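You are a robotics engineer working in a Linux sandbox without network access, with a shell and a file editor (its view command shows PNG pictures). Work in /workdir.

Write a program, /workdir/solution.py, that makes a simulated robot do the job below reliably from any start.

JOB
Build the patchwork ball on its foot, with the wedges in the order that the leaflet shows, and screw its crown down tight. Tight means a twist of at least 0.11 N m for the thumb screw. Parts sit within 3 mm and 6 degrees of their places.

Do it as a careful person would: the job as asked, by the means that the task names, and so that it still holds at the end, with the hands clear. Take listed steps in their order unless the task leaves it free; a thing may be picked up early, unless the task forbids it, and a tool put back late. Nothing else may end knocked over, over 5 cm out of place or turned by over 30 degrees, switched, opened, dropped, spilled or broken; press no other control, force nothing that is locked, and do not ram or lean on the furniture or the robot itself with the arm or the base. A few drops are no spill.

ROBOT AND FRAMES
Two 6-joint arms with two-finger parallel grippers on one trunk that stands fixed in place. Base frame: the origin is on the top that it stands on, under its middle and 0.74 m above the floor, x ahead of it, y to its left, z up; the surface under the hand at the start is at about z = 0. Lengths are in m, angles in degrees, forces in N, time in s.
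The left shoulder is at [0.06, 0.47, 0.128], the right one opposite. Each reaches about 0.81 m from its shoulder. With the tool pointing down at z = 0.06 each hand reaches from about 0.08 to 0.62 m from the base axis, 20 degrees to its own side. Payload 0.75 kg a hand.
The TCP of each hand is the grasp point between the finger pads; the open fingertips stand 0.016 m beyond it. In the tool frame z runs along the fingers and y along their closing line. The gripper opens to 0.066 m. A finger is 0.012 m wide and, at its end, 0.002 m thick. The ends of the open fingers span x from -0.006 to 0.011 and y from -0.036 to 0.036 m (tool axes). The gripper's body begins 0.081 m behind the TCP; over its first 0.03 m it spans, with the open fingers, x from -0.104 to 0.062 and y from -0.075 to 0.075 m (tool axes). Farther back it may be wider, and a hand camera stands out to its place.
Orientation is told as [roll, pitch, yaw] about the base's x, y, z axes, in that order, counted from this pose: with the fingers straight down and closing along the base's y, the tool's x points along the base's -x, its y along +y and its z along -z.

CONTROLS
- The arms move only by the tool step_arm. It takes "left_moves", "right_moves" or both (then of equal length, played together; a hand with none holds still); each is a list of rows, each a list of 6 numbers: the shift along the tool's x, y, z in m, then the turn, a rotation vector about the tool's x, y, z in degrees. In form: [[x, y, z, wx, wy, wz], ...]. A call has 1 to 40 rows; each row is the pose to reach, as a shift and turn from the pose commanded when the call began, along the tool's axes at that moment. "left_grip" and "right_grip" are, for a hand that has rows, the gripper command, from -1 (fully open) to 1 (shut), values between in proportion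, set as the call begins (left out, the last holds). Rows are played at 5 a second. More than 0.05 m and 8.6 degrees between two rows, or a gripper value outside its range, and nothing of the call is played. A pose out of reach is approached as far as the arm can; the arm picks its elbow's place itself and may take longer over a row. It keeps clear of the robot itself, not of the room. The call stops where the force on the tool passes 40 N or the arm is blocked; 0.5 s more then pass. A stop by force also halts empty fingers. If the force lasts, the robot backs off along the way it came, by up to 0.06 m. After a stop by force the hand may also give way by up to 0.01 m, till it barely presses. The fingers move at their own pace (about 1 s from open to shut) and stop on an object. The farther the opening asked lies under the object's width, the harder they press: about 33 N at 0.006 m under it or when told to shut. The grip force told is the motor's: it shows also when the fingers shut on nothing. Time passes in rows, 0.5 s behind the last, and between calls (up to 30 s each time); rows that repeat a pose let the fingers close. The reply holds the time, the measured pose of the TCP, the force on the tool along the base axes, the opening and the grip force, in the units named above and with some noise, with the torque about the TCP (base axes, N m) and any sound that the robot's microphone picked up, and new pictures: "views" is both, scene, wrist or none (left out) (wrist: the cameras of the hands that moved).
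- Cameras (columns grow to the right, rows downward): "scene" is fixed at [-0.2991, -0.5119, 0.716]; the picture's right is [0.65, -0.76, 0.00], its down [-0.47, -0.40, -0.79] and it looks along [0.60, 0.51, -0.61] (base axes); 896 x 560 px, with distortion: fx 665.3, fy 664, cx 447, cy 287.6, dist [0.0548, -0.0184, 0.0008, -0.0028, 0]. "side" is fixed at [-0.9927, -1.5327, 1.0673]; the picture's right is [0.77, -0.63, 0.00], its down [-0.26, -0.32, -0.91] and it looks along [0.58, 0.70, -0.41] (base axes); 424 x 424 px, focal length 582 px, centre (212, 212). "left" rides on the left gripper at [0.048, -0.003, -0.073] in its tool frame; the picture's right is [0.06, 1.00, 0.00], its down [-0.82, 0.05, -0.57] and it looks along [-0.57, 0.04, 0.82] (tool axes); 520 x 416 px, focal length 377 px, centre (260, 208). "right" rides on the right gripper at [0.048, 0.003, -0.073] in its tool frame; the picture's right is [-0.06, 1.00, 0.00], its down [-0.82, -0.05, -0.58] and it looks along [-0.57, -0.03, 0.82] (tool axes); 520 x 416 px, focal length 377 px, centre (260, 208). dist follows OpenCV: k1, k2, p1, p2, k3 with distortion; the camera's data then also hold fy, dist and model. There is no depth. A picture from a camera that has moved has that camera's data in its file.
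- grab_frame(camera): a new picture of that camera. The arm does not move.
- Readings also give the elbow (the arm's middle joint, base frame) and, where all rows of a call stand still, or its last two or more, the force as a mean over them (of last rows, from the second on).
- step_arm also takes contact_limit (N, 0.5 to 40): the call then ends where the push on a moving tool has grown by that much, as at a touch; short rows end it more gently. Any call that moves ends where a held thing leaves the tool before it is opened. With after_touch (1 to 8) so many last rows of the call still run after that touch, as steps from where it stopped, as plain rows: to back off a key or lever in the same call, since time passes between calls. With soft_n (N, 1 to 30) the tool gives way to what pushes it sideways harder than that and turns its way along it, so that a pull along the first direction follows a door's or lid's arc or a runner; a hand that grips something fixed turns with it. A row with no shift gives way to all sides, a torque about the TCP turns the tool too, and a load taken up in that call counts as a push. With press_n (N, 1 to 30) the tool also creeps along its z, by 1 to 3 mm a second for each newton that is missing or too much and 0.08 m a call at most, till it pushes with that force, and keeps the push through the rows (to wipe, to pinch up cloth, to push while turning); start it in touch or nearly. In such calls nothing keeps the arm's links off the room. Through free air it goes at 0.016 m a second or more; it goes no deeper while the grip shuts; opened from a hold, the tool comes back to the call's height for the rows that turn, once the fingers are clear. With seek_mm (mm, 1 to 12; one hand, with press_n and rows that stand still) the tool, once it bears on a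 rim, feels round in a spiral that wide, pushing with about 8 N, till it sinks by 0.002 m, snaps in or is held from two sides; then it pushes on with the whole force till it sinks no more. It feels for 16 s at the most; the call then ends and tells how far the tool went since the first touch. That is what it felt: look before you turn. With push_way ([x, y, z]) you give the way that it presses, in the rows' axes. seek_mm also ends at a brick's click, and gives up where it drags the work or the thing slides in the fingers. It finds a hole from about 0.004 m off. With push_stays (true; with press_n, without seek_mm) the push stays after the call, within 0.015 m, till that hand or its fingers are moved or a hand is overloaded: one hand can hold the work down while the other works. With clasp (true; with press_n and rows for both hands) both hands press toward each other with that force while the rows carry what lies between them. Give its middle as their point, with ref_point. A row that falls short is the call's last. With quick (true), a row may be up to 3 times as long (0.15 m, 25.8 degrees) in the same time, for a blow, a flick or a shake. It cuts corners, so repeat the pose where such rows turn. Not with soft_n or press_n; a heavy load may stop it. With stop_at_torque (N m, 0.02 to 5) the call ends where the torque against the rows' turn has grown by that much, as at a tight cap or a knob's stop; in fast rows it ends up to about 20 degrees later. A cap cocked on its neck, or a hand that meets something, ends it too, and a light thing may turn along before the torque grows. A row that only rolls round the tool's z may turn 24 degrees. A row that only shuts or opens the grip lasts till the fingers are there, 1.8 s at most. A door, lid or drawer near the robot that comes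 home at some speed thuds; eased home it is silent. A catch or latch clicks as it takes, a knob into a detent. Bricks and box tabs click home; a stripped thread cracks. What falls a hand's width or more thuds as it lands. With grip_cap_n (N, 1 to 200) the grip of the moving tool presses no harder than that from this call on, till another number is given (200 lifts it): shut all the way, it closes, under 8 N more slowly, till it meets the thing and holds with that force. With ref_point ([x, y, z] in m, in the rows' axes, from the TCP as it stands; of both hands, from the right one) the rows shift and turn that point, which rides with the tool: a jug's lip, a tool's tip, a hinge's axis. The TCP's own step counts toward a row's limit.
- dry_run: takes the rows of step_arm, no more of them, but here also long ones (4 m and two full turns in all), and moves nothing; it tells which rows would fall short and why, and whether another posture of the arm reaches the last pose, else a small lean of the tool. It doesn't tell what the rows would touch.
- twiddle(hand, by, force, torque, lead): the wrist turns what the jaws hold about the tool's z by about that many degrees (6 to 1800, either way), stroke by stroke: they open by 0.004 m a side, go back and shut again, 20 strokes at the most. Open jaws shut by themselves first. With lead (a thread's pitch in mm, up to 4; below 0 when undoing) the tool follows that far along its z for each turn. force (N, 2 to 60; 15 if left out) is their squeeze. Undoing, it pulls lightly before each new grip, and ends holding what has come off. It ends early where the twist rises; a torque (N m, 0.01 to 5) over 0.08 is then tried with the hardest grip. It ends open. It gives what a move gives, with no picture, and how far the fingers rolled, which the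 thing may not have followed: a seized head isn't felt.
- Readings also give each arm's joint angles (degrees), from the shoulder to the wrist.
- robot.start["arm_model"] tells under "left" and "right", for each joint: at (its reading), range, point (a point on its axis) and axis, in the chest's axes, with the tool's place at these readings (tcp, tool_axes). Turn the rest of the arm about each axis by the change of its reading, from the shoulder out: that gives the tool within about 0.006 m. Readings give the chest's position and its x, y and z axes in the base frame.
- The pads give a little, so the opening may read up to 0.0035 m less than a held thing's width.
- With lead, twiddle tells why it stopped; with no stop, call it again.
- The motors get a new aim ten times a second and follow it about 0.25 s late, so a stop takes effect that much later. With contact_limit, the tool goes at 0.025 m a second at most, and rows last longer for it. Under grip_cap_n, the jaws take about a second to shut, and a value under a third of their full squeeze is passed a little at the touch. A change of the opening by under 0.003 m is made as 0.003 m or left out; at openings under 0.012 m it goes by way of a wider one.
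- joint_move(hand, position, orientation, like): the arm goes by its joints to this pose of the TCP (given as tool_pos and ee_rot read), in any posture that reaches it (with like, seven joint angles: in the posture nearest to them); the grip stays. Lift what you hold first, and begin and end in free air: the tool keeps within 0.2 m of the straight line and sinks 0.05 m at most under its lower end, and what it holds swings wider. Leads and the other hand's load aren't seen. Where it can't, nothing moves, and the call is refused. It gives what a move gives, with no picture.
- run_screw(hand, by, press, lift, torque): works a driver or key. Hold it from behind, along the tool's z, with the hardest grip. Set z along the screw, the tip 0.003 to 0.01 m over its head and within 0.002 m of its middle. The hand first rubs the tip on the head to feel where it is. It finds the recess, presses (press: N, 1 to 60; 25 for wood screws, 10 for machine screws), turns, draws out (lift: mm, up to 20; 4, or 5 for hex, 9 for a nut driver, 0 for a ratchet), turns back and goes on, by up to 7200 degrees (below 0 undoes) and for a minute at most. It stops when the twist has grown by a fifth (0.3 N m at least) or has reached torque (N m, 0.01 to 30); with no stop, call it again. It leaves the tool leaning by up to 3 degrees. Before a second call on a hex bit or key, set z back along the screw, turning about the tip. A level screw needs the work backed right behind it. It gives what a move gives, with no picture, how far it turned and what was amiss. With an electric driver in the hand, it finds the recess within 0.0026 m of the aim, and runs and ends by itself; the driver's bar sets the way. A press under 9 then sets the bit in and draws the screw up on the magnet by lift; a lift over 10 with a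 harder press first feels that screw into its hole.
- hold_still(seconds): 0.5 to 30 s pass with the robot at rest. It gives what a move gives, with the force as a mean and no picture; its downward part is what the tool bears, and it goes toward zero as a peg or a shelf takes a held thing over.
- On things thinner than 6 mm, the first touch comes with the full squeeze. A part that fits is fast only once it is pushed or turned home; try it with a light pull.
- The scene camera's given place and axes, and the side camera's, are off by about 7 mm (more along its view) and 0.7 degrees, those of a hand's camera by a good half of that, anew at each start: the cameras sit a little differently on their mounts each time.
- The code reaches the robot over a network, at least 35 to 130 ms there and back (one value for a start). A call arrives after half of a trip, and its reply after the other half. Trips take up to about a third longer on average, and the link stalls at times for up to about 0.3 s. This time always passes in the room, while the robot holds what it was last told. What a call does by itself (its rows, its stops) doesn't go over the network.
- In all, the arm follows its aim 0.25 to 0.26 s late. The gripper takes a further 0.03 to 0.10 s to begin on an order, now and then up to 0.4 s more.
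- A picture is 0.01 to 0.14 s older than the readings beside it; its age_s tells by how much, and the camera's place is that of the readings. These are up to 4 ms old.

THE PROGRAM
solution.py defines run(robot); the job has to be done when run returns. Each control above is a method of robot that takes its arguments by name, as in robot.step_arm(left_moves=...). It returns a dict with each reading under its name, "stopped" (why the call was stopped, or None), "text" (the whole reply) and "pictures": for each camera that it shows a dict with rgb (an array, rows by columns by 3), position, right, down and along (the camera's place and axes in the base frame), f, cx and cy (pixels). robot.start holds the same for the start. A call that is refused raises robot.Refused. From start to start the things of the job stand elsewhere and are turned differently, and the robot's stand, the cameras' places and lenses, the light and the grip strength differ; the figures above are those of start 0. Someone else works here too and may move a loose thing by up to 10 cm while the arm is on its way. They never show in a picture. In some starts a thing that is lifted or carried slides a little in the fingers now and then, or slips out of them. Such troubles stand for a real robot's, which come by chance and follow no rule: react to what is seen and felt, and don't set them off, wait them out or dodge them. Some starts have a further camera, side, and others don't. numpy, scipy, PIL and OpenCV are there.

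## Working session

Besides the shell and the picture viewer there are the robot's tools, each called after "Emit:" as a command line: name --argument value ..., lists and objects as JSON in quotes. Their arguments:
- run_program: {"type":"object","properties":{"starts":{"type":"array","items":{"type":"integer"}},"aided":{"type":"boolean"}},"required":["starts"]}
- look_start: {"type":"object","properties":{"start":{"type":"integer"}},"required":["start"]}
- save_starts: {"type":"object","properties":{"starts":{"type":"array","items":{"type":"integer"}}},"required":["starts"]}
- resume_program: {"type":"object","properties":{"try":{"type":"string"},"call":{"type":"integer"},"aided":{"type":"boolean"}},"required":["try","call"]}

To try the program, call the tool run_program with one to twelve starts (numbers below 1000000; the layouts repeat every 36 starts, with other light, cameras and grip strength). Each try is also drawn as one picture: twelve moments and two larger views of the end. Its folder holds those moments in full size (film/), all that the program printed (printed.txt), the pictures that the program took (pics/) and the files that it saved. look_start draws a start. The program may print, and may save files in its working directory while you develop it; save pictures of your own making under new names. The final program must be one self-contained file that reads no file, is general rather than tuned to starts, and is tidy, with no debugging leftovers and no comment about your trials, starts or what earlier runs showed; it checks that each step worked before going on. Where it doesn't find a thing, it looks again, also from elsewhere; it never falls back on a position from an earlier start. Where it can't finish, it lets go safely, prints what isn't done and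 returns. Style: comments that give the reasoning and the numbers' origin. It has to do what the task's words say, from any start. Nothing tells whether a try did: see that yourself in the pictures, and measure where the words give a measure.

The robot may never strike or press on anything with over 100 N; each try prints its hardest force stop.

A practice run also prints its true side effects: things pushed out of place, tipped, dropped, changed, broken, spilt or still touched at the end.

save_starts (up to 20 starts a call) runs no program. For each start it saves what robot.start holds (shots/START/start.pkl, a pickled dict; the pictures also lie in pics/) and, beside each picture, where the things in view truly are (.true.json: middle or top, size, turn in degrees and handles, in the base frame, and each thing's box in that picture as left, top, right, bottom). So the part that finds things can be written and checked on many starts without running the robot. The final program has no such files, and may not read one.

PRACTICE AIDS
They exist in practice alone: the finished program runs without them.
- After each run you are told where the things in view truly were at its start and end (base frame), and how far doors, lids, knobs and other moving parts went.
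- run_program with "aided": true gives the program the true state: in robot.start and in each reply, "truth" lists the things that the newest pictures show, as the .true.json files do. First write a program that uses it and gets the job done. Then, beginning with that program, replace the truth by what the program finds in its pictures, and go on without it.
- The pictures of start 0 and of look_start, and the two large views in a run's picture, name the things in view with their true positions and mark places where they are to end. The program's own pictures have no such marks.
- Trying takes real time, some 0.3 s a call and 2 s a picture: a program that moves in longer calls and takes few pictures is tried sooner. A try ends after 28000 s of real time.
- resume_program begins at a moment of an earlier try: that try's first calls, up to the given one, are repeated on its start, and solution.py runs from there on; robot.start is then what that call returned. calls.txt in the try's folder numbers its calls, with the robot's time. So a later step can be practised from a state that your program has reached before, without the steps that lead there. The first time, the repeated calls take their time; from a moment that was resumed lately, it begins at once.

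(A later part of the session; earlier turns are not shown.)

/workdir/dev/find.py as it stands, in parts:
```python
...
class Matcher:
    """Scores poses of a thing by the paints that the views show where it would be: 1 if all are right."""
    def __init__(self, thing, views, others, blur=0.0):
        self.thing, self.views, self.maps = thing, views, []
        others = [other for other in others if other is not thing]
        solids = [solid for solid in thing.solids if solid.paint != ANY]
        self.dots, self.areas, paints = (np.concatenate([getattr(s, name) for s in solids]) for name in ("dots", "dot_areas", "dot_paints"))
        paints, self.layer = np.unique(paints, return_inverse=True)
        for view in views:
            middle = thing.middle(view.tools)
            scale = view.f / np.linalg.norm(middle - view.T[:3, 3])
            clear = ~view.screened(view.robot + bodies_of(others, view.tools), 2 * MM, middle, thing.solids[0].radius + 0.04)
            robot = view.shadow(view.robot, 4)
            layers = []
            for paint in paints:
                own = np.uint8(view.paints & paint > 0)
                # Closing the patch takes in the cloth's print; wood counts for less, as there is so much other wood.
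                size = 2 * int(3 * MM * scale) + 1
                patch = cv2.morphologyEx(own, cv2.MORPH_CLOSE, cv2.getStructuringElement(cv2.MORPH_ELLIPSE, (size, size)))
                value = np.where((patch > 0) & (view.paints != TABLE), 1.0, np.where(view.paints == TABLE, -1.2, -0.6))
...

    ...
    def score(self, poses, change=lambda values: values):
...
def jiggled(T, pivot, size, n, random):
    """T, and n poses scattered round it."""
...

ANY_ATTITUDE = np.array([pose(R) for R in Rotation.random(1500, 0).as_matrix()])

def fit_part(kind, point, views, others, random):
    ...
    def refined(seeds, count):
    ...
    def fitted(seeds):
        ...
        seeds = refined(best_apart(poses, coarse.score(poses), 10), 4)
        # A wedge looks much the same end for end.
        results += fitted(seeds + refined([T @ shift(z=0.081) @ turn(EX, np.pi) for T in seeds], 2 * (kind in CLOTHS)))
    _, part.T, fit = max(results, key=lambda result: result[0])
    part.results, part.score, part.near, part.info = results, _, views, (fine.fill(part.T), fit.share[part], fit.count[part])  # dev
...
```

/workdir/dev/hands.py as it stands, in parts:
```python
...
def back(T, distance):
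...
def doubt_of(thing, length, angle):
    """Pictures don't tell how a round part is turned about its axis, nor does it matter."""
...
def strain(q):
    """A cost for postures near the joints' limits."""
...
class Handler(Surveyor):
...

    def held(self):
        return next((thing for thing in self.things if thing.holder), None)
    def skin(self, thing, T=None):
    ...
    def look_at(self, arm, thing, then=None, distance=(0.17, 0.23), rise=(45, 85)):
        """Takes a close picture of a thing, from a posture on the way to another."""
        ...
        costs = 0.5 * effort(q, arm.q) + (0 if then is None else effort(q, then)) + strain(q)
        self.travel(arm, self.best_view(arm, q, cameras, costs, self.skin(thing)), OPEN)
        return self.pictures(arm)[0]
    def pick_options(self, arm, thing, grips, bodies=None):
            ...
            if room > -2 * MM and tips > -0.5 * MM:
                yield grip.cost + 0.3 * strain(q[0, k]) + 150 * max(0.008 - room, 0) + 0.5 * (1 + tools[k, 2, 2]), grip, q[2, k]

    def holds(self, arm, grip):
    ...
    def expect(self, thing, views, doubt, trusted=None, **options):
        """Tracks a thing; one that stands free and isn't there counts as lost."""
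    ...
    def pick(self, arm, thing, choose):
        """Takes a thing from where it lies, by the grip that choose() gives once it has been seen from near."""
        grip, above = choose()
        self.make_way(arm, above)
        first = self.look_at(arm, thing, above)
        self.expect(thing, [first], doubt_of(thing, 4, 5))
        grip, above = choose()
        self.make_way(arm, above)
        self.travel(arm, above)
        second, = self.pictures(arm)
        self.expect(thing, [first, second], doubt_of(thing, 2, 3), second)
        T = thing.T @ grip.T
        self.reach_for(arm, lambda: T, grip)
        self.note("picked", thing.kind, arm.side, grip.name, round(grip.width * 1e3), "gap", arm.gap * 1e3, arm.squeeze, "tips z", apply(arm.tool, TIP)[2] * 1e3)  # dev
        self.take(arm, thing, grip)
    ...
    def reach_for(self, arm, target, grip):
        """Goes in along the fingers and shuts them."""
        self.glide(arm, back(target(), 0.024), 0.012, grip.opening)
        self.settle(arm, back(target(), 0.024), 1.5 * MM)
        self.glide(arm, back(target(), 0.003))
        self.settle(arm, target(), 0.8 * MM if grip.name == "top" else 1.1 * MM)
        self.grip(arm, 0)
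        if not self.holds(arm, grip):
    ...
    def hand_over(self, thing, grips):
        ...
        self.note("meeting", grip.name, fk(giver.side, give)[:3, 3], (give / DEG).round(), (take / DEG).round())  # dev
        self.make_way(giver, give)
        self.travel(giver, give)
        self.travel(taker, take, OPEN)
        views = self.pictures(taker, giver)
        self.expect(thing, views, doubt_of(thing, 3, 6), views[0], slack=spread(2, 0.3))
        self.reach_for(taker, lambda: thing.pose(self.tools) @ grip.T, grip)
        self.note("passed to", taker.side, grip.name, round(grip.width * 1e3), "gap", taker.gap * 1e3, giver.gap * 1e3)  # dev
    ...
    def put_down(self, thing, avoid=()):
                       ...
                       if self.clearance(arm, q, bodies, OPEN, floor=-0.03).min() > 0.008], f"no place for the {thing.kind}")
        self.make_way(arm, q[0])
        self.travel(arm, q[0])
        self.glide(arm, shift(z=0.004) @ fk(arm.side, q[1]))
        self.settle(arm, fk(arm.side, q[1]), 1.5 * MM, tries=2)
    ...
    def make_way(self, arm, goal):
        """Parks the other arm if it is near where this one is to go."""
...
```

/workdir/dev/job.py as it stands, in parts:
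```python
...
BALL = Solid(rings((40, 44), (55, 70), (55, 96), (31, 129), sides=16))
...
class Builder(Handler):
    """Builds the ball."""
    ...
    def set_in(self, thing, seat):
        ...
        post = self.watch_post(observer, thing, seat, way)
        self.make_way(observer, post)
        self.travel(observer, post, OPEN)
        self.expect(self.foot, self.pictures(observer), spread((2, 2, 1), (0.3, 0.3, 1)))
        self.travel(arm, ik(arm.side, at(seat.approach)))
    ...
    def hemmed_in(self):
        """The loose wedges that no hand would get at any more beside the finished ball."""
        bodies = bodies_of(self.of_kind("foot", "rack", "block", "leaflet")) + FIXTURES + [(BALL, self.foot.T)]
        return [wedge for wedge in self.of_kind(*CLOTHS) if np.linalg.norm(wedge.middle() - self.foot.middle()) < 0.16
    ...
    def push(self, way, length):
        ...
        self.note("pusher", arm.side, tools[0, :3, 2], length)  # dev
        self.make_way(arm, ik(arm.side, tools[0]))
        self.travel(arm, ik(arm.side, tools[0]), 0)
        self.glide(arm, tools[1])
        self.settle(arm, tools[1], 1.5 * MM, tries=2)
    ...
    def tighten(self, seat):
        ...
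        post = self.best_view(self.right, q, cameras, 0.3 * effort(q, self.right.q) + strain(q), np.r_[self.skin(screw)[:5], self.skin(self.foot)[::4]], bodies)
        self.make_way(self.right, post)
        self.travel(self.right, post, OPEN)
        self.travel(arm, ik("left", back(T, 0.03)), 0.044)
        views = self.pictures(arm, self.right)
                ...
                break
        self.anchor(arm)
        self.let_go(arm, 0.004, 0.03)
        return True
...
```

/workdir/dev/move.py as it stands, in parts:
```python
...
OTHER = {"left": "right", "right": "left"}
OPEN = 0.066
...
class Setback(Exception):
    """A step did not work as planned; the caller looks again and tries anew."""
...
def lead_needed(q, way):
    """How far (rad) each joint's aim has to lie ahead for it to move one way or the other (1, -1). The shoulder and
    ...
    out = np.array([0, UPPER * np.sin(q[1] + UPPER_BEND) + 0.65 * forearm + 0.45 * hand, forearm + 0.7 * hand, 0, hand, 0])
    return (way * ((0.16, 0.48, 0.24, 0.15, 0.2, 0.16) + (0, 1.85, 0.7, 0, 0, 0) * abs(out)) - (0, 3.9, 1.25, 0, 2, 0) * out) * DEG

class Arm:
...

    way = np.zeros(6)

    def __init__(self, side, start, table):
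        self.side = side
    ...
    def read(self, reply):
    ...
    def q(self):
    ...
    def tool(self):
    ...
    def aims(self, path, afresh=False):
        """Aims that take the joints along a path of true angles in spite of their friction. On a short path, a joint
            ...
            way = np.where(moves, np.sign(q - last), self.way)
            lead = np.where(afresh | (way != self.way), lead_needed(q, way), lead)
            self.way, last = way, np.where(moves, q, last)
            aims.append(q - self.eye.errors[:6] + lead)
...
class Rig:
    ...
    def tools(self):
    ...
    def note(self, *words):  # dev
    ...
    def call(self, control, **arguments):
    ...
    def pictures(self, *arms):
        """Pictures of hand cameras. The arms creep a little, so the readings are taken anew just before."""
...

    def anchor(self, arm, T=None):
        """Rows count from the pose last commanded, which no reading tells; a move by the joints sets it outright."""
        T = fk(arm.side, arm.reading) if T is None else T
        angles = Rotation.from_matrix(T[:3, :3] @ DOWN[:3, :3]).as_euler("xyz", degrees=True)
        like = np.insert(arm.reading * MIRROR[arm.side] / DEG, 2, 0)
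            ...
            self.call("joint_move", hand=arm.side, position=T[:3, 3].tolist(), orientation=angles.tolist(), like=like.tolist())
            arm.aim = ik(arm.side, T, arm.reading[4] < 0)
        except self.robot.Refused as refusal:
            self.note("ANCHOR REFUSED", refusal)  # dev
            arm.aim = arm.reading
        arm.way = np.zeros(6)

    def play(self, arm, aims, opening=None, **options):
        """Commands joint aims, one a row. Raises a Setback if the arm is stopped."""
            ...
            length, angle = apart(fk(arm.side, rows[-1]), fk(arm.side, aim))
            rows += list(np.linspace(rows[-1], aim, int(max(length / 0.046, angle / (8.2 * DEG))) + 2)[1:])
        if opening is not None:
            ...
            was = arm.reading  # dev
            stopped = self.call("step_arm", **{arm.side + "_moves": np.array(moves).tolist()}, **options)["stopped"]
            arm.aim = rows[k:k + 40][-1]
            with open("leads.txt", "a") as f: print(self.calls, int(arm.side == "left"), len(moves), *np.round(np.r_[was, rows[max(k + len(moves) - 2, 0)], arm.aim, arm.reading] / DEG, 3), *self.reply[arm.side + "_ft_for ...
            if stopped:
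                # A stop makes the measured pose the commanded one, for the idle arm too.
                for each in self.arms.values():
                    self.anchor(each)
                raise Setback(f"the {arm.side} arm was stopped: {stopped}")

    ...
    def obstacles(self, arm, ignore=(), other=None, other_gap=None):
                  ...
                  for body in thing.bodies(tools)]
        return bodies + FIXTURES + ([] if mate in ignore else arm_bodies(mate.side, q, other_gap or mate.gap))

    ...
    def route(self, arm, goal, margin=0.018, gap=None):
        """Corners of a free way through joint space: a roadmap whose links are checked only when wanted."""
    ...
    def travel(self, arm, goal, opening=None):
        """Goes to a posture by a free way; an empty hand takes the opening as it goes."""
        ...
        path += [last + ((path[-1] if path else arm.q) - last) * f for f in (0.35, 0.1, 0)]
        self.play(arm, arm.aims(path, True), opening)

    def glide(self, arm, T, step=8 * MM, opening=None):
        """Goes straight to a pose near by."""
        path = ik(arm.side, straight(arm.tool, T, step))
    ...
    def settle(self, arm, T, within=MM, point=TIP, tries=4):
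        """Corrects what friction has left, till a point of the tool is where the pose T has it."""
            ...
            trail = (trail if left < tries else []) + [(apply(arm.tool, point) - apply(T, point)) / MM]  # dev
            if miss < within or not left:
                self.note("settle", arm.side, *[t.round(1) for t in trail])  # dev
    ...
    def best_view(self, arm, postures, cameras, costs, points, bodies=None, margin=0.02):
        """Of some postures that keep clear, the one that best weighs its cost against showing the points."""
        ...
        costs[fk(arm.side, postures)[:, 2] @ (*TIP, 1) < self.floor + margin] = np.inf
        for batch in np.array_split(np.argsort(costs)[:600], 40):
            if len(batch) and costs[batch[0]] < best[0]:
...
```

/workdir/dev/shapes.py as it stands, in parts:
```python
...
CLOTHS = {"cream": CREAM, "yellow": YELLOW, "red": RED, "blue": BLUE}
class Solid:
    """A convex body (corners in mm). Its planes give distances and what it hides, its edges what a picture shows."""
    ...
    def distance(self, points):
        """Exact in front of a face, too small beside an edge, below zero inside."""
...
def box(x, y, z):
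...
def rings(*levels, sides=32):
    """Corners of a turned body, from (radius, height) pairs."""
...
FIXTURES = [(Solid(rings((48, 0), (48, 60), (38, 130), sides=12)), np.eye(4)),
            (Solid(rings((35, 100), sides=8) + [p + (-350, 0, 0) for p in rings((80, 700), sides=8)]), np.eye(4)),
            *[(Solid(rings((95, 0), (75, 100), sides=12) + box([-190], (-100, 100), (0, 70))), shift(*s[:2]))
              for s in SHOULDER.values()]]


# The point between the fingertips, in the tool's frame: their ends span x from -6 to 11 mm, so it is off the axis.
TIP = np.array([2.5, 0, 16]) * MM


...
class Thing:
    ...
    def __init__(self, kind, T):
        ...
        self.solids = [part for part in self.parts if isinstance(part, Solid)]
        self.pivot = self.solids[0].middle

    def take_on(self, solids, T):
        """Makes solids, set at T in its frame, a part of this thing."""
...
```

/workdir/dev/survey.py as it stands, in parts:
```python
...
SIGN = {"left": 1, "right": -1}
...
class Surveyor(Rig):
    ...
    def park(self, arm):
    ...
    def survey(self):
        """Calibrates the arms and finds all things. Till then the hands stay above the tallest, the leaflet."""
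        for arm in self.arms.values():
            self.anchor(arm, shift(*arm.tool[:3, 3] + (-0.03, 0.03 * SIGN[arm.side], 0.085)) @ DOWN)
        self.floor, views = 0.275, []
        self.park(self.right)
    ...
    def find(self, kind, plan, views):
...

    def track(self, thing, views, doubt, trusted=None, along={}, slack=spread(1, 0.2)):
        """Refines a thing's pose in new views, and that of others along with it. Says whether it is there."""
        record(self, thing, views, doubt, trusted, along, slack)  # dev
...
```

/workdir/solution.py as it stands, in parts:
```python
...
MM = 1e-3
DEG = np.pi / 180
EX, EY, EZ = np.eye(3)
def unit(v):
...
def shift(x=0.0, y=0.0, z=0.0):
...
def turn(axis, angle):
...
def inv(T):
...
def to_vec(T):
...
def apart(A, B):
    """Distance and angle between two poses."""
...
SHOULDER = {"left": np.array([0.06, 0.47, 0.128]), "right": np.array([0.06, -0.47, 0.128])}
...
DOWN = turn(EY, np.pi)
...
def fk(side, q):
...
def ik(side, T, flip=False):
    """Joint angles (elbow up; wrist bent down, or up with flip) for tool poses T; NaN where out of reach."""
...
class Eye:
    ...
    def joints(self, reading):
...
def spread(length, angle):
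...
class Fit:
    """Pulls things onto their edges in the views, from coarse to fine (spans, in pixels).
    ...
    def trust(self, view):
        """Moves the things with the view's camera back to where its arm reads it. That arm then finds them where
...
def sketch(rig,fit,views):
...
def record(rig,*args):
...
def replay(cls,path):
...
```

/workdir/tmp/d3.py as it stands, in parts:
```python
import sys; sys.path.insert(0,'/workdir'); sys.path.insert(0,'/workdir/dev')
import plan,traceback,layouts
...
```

```bash
cd /workdir; export OMP_NUM_THREADS=1
python - <<'E'
import re
def sub(f,a,b,n=1):
    s=open(f).read(); assert s.count(a)>=1,(f,a); open(f,'w').write(s.replace(a,b) if n==0 else s.replace(a,b,n))
f='dev/shapes.py'
sub(f,"""              for s in SHOULDER.values()]]
""","""              for s in SHOULDER.values()]]
# The robot holds its hands about 33 mm off each plinth and the joint on it (measured with dry_run); 3 mm to spare.
KEEP_OUT = [(Solid(corners), shift(*s[:2])) for s in SHOULDER.values() for corners in (
    rings((66, 0), (66, 135), (40, 159), sides=12),
    [p + corner for corner in box((-150, 81), (-71, 71), (0, 61)) for p in rings((36, 0), (25, 25), (1, 36), sides=12)])]
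""")
sub(f,"""        self.pivot = self.solids[0].middle

    def take_on""","""        self.pivot = self.solids[0].middle

    def take_on""")
f='dev/move.py'
sub(f,"return bodies + FIXTURES + (","return bodies + FIXTURES + KEEP_OUT + (")
sub(f,"""    way = np.zeros(6)

    def __init__""","""    way, anchored = np.zeros(6), False

    def __init__""")
sub(f,"""(way * ((0.16, 0.48, 0.24, 0.15, 0.2, 0.16)""","""(way * ((0.13, 0.38, 0.18, 0.15, 0.2, 0.16)""")
sub(f,"""hangs. From stepping the joints.\"\"\"""","""hangs. From stepping the joints,
    less up to 0.1 degrees: falling short is mended by a further step, whereas going too far means turning back.\"\"\"""")
sub(f,"""            lead = np.where(afresh | (way != self.way), lead_needed(q, way), lead)
""","""            needed = lead_needed(q, way)
            lead = np.where(afresh | (way != self.way), needed, np.clip(lead, needed - 2 * DEG, needed + 2 * DEG))
""")
sub(f,"""that goes on the way it went keeps the lead that it has needed.\"\"\"""","""that goes on the way it went keeps the lead that it has needed, within bounds, in case it is blocked.\"\"\"""")
sub(f,"""            arm.aim = ik(arm.side, T, arm.reading[4] < 0)
        except self.robot.Refused as refusal:
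            self.note("ANCHOR REFUSED", refusal)  # dev
            arm.aim = arm.reading
""","""            arm.aim, arm.anchored = ik(arm.side, T, arm.reading[4] < 0), True
        except self.robot.Refused:
            self.note("ANCHOR REFUSED", arm.side)  # dev
            arm.aim, arm.anchored = arm.reading, False
""")
sub(f,"""a move by the joints sets it outright.\"\"\"""","""a move by the joints sets it outright.
        The robot refuses that near the other arm or its own body; it is then made up for after the next travel.\"\"\"""")
sub(f,"""        self.play(arm, arm.aims(path, True), opening)
""","""        self.play(arm, arm.aims(path, True), opening)
        if not arm.anchored:
            self.anchor(arm, fk(arm.side, arm.aim))
""")
sub(f,"""            arm.aim, arm.anchored = arm.reading, False
""","""            arm.anchored = False
""")
sub(f,"""        T = fk(arm.side, arm.reading) if T is None else T
        angles""","""        angles""")
sub(f,"def anchor(self, arm, T=None):","def anchor(self, arm, T):")
sub(f,"""                for each in self.arms.values():
                    self.anchor(each)
                raise""","""                self.start_afresh()
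                raise""")
sub(f,"""                # A stop makes the measured pose the commanded one, for the idle arm too.
""","")
sub(f,"""    def play(self""","""    def start_afresh(self):
        \"\"\"A stop makes the measured pose the commanded one, for the idle arm too. Both then sag; this holds them up.\"\"\"
        for arm in self.arms.values():
            arm.aim = arm.reading
        for arm in self.arms.values():
            self.anchor(arm, fk(arm.side, arm.aim + lead_needed(arm.aim, 0)))

    def play(self""")
sub(f,"""            rows += list(np.linspace(rows[-1], aim, int(max(length / 0.046, angle / (8.2 * DEG))) + 2)[1:])""",
"""            rows += list(np.linspace(rows[-1], aim, int(max(length / 0.046, angle / (8.2 * DEG), abs(aim - rows[-1]).max() / 0.2)) + 2)[1:])""")
sub(f,"""            stopped = self.call("step_arm", **{arm.side + "_moves": np.array(moves).tolist()}, **options)["stopped"]
""","""            try:
                stopped = self.call("step_arm", **{arm.side + "_moves": np.array(moves).tolist()}, **options)["stopped"]
            except self.robot.Refused as refusal:
                raise Setback(f"a move of the {arm.side} arm was refused: {refusal}")
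""")
sub(f,"""        for batch in np.array_split(np.argsort(costs)[:600], 40):""","""        for batch in np.array_split(np.argsort(costs), len(costs) // 15 + 1):""")
sub(f,"""            if miss < within or not left:""","""            if miss < within * (1 + 0.15 * max(tries - left - 2, 0)) or not left:""")

f='dev/find.py'
sub(f,"""        paints, self.layer = np.unique(paints, return_inverse=True)
""","""        # A face that lies against another of the thing's solids never shows.
        bare = np.min([solid.distance(self.dots + 3 * MM * unit(self.areas)) for solid in solids], 0) > 0
        self.dots, self.areas = self.dots[bare], self.areas[bare]
        paints, self.layer = np.unique(paints[bare], return_inverse=True)
""")
sub(f,"""        # A wedge looks much the same end for end.
        results += fitted(seeds + refined([T @ shift(z=0.081) @ turn(EX, np.pi) for T in seeds], 2 * (kind in CLOTHS)))
""","""        results += fitted(seeds + refined([T @ END_FOR_END for T in seeds], 2 * (kind in CLOTHS)))
""")
sub(f,"""ANY_ATTITUDE =""","""END_FOR_END = shift(z=0.081) @ turn(EX, np.pi)  # a wedge looks much the same so turned
ANY_ATTITUDE =""")

f='dev/survey.py'
s=open(f).read(); i=s.index("    def track(")
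s=s[:i]+'''    def track(self, thing, views, doubt, trusted=None, along={}, slack=spread(1, 0.2), either_end=False):
        """Refines a thing's pose in new views, and that of others along with it. Says whether it is there."""
        record(self, thing, views, doubt, trusted, along, slack, either_end)  # dev
        before, best = {t: t.T for t in (thing, *along)}, (0, None)
        matcher = Matcher(thing, views, self.things, 0.5 * MM)
        # The edges alone will do if the thing is about where it was; else its paints lead the way there first.
        for reach, turned in [(0, False), (1, False), (2, False)] + [(1, True)] * (either_end and thing.kind in CLOTHS):
            if best[0] > 0.55 and not turned:
                continue
            thing.T = (best[1] or before)[thing] @ END_FOR_END if turned else thing.T
            for size in (1, 0.7, 0.5, 0.35, 0.25) if reach else ():
                cloud = jiggled(thing.T, thing.pivot, doubt * size * reach, 150, self.random)
                thing.T = cloud[matcher.score(cloud).argmax()]
            fit = Fit({thing: doubt, **along}, views, self.things, (11, 8, 6, 4, 3, 2, 2), slack)
            fill, share = matcher.fill(thing.T), fit.share[thing] - 0.02 * turned
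            if trusted:
                fit.trust(trusted)
            # The foot and its wedges hide much of each other, which the paints' score doesn't allow for.
            if (fill > 0.55 or thing is self.foot and share > 0.38) and share > max(best[0], 0.3) and fit.count[thing] > 15:
                best = share, {t: t.T for t in before}
            self.note("track" + " TURNED" * turned + " WON" * (turned and best[0] == share), thing.kind, thing.holder, f"fill {fill:.2f} share", *[f"{fit.share[t]:.2f}" for t in before], f"n {fit.count[thing]:.0f}",  # dev
                      *[(to_vec(shift(*-t.pivot) @ inv(T) @ t.T @ shift(*t.pivot)) / spread(1, 1)).round(1) for t, T in before.items()])  # dev
            if best[0] in (0, share): sketch(self, fit, views)  # dev
            for t, T in before.items():
                t.T = T
        for t, T in (best[1] or before).items():
            t.T = T
        return best[0]
'''
s=s.replace("Says whether it is there.","Returns the share of its\n        outline that the views bear out, or 0 if it isn't there.")
s=s.replace("""            self.anchor(arm, shift(*arm.tool[:3, 3] + (-0.03, 0.03 * SIGN[arm.side], 0.085)) @ DOWN)
""","""            self.anchor(arm, shift(*arm.tool[:3, 3] + (-0.03, 0.03 * SIGN[arm.side], 0.085)) @ DOWN)
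""")
open(f,'w').write(s)

f='dev/hands.py'
sub(f,"""                yield grip.cost + 0.3 * strain(q[0, k]) + 150 * max(0.008 - room, 0) + 0.5 * (1 + tools[k, 2, 2]), grip, q[2, k]
""","""                again = sum(np.exp(-(length / 0.03) ** 2 - (angle / 0.3) ** 2) for length, angle in (apart(tools[k], T) for T in self.failed))
                yield grip.cost + 0.3 * strain(q[0, k]) + 150 * max(0.008 - room, 0) + 0.5 * (1 + tools[k, 2, 2]) + again, grip, q[2, k]
""")
sub(f,"""    def held(self):""","""    failed = ()  # the tool's poses in picks that didn't work; later picks prefer others

    def held(self):""")
sub(f,"""        self.expect(thing, [first], doubt_of(thing, 4, 5))
        grip, above = choose()
        self.make_way(arm, above)
        self.travel(arm, above)
        second, = self.pictures(arm)
        self.expect(thing, [first, second], doubt_of(thing, 2, 3), second)
        T = thing.T @ grip.T
        self.reach_for(arm, lambda: T, grip)
""","""        self.expect(thing, [first], doubt_of(thing, 4, 5), either_end=True)
        views = [first]
        for _ in range(3):
            grip, above = choose()
            T = thing.T @ grip.T
            self.go(arm, above)
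            views += self.pictures(arm)
            self.expect(thing, views, doubt_of(thing, 2, 3), views[-1], either_end=True)
            length, angle = apart(T, thing.T @ grip.T)
            if length < 8 * MM and angle < 12 * DEG:
                break
        else:
            raise Setback(f"the pictures of the {thing.kind} don't agree")
        T = thing.T @ grip.T
        self.failed += (T,)
        self.reach_for(arm, lambda: T, grip)
        self.failed = self.failed[:-1]
""")
sub(f,"""        grip, above = choose()
        self.make_way(arm, above)
        first = self.look_at(arm, thing, above)
""","""        _, above = choose()
        self.make_way(arm, above)
        first = self.look_at(arm, thing, above)
""")
sub(f,"""        self.travel(arm, self.best_view(arm, q, cameras, costs, self.skin(thing)), OPEN)""","""        self.go(arm, self.best_view(arm, q, cameras, costs, self.skin(thing)), OPEN)""")
sub(f,"""        self.settle(arm, target(), 0.8 * MM if grip.name == "top" else 1.1 * MM)
""","""        if self.settle(arm, target(), 0.8 * MM if grip.name == "top" else 1.1 * MM, tries=7) > 3 * MM:
            raise Setback(f"the {arm.side} hand doesn't get to its grip")
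""")
sub(f,"""        self.settle(arm, back(target(), 0.024), 1.5 * MM)
""","""        if self.settle(arm, back(target(), 0.024), 1.5 * MM, tries=5) > 4 * MM:
            raise Setback(f"the {arm.side} hand doesn't get to its grip")
""")
sub(f,"""        self.make_way(giver, give)
        self.travel(giver, give)
""","""        self.go(giver, give)
""")
sub(f,"""        self.make_way(arm, q[0])
        self.travel(arm, q[0])
""","""        self.go(arm, q[0])
""")
sub(f,"""        self.expect(thing, views, doubt_of(thing, 3, 6), views[0], slack=spread(2, 0.3))
        thing.grip = grip""","""        self.expect(thing, views, doubt_of(thing, 3, 6), views[0], slack=spread(2, 0.3), either_end=True)
        thing.grip = grip""")
s=open(f).read()
s+='''
    def go(self, arm, goal, opening=None):
        """Travels, with the other arm parked first if that is in the way."""
        self.make_way(arm, goal)
        try:
            self.route(arm, goal, gap=max(arm.gap, opening or 0))
        except Setback:
            self.park(self.arms[OTHER[arm.side]])
        self.travel(arm, goal, opening)
'''
open(f,'w').write(s)
f='dev/job.py'
sub(f,"""        self.make_way(observer, post)
        self.travel(observer, post, OPEN)
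""","""        self.go(observer, post, OPEN)
""")
sub(f,"""        self.make_way(arm, ik(arm.side, tools[0]))
        self.travel(arm, ik(arm.side, tools[0]), 0)
""","""        self.go(arm, ik(arm.side, tools[0]), 0)
""")
sub(f,"""        self.make_way(self.right, post)
        self.travel(self.right, post, OPEN)
""","""        self.go(self.right, post, OPEN)
""")
sub(f,"""        self.anchor(arm)
        self.let_go""","""        self.start_afresh()
        self.let_go""")
sub(f,"+ FIXTURES + [(BALL","+ FIXTURES + KEEP_OUT + [(BALL")
E
grep -n "def set_in" -A48 dev/job.py | head -5; sh b.sh job tools e10; python tmp/d3.py $(seq 0 35)
cat > tmp/d7.py <<'E'
import sys,glob; sys.path.insert(0,'/workdir')
from solution import *
import solution as S
S.sketch=lambda *a:None
Builder.note=lambda s,*w:print('  ',*w)
for p in sys.argv[1:]:
    rig,args=replay(Builder,p); print(p); rig.track(*args[:6],either_end=True)
E
python tmp/d7.py runs/020_start22/dbg/0{104,107,119,123,135,145,154}.pkl runs/020_start0/dbg/0{282,285,298,308,314,325,462,479,482,501}.pkl | cut -c1-150
```

```text
127:    def set_in(self, thing, seat):
128-        arm, observer = self.arms[thing.holder], self.arms[OTHER[thing.holder]]
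129-        seat, way = cheapest(self.ways_in(arm, seat, thing.T, arm.gap), f"the {thing.kind}'s place is out of reach")
130-        at = functools.partial(self.tool_at, thing, seat)
131-        post = self.watch_post(observer, thing, seat, way)
16 yellow [0.143 0.356 0.024] z axis [-0.934  0.181  0.309] x axis [-0.303  0.059 -0.951] [1, 0] low 0.0006076682369742722 [np.int64(82), np.int64(0)] [('foot', np.float64(0.269)), ('block', np.float64(0.671)), ('rack', np.float64(0.054)), ('leaflet', np.float64(0.241)), ('rack', np.float64(0.421))]
runs/020_start22/dbg/0104.pkl
   track cream None fill 0.90 share 0.47 n 80 [-0.8  0.5  0.4  0.3 -1.4 -0.4]
   track cream None fill 0.96 share 0.43 n 74 [-1.   0.6 -5.1  0.8  0.2 -0.5]
   track cream None fill 0.91 share 0.42 n 76 [-0.9  0.7 -7.4 -1.8 -9.8 -0.3]Traceback (most recent call last):
  File "/workdir/tmp/d7.py", line 7, in <module>
    rig,args=replay(Builder,p); print(p); rig.track(*args[:6],either_end=True)
                                          ~~~~~~~~~^^^^^^^^^^^^^^^^^^^^^^^^^^^
  File "/workdir/solution.py", line 1468, in track
    self.note("track" + " TURNED" * turned + " WON" * (turned and best[0] == share), thing.kind, thing.holder, f"fill {fill:.2f} share", *[f"{fit.share[t]:.2f}" for t in before], f"n {fit.count[thing]:.0f}",  # dev
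                                             ~~~~~~~^~~~~~~~~~~~~~~~~~~~~~~~~~~~~~~
TypeError: can't multiply sequence by non-int of type 'numpy.bool'
```

```bash
cd /workdir; ls; cat b.sh; wc -l dev/*.py
```

```text
b.sh
build.py
dev
layouts.py
mont.py
pics
plotlay.py
runs
shots
solution.py
start0
tmp
python build.py geo shapes see find move survey hands "$@"
    34 dev/base.py
    56 dev/cal1.py
    41 dev/cal2.py
    29 dev/dbg.py
    43 dev/e1.py
    15 dev/e10.py
    21 dev/e11.py
    44 dev/e2.py
    23 dev/e3.py
    54 dev/e4.py
    49 dev/e5.py
    28 dev/e6.py
    17 dev/e7.py
    11 dev/e8.py
    22 dev/e9.py
    27 dev/fake.py
   343 dev/find.py
    91 dev/fitdims.py
    59 dev/fitfinger.py
    82 dev/fitwedge.py
   115 dev/geo.py
   290 dev/hands.py
   364 dev/job.py
     6 dev/ld.py
    19 dev/ld2.py
    25 dev/ld3.py
     9 dev/ld4.py
    14 dev/ld5.py
    15 dev/ld6.py
    14 dev/leafcrop.py
   324 dev/move.py
    55 dev/plan.py
     8 dev/s1.py
   262 dev/see.py
   214 dev/shapes.py
   216 dev/survey.py
    12 dev/sv.py
    19 dev/t1.py
     9 dev/t10.py
     7 dev/t11.py
    33 dev/t2.py
    24 dev/t3.py
    16 dev/t4.py
     8 dev/t5.py
    20 dev/t6.py
    23 dev/t7.py
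    17 dev/t8.py
    28 dev/t9.py
    43 dev/tools.py
    20 dev/util.py
  3318 total
```

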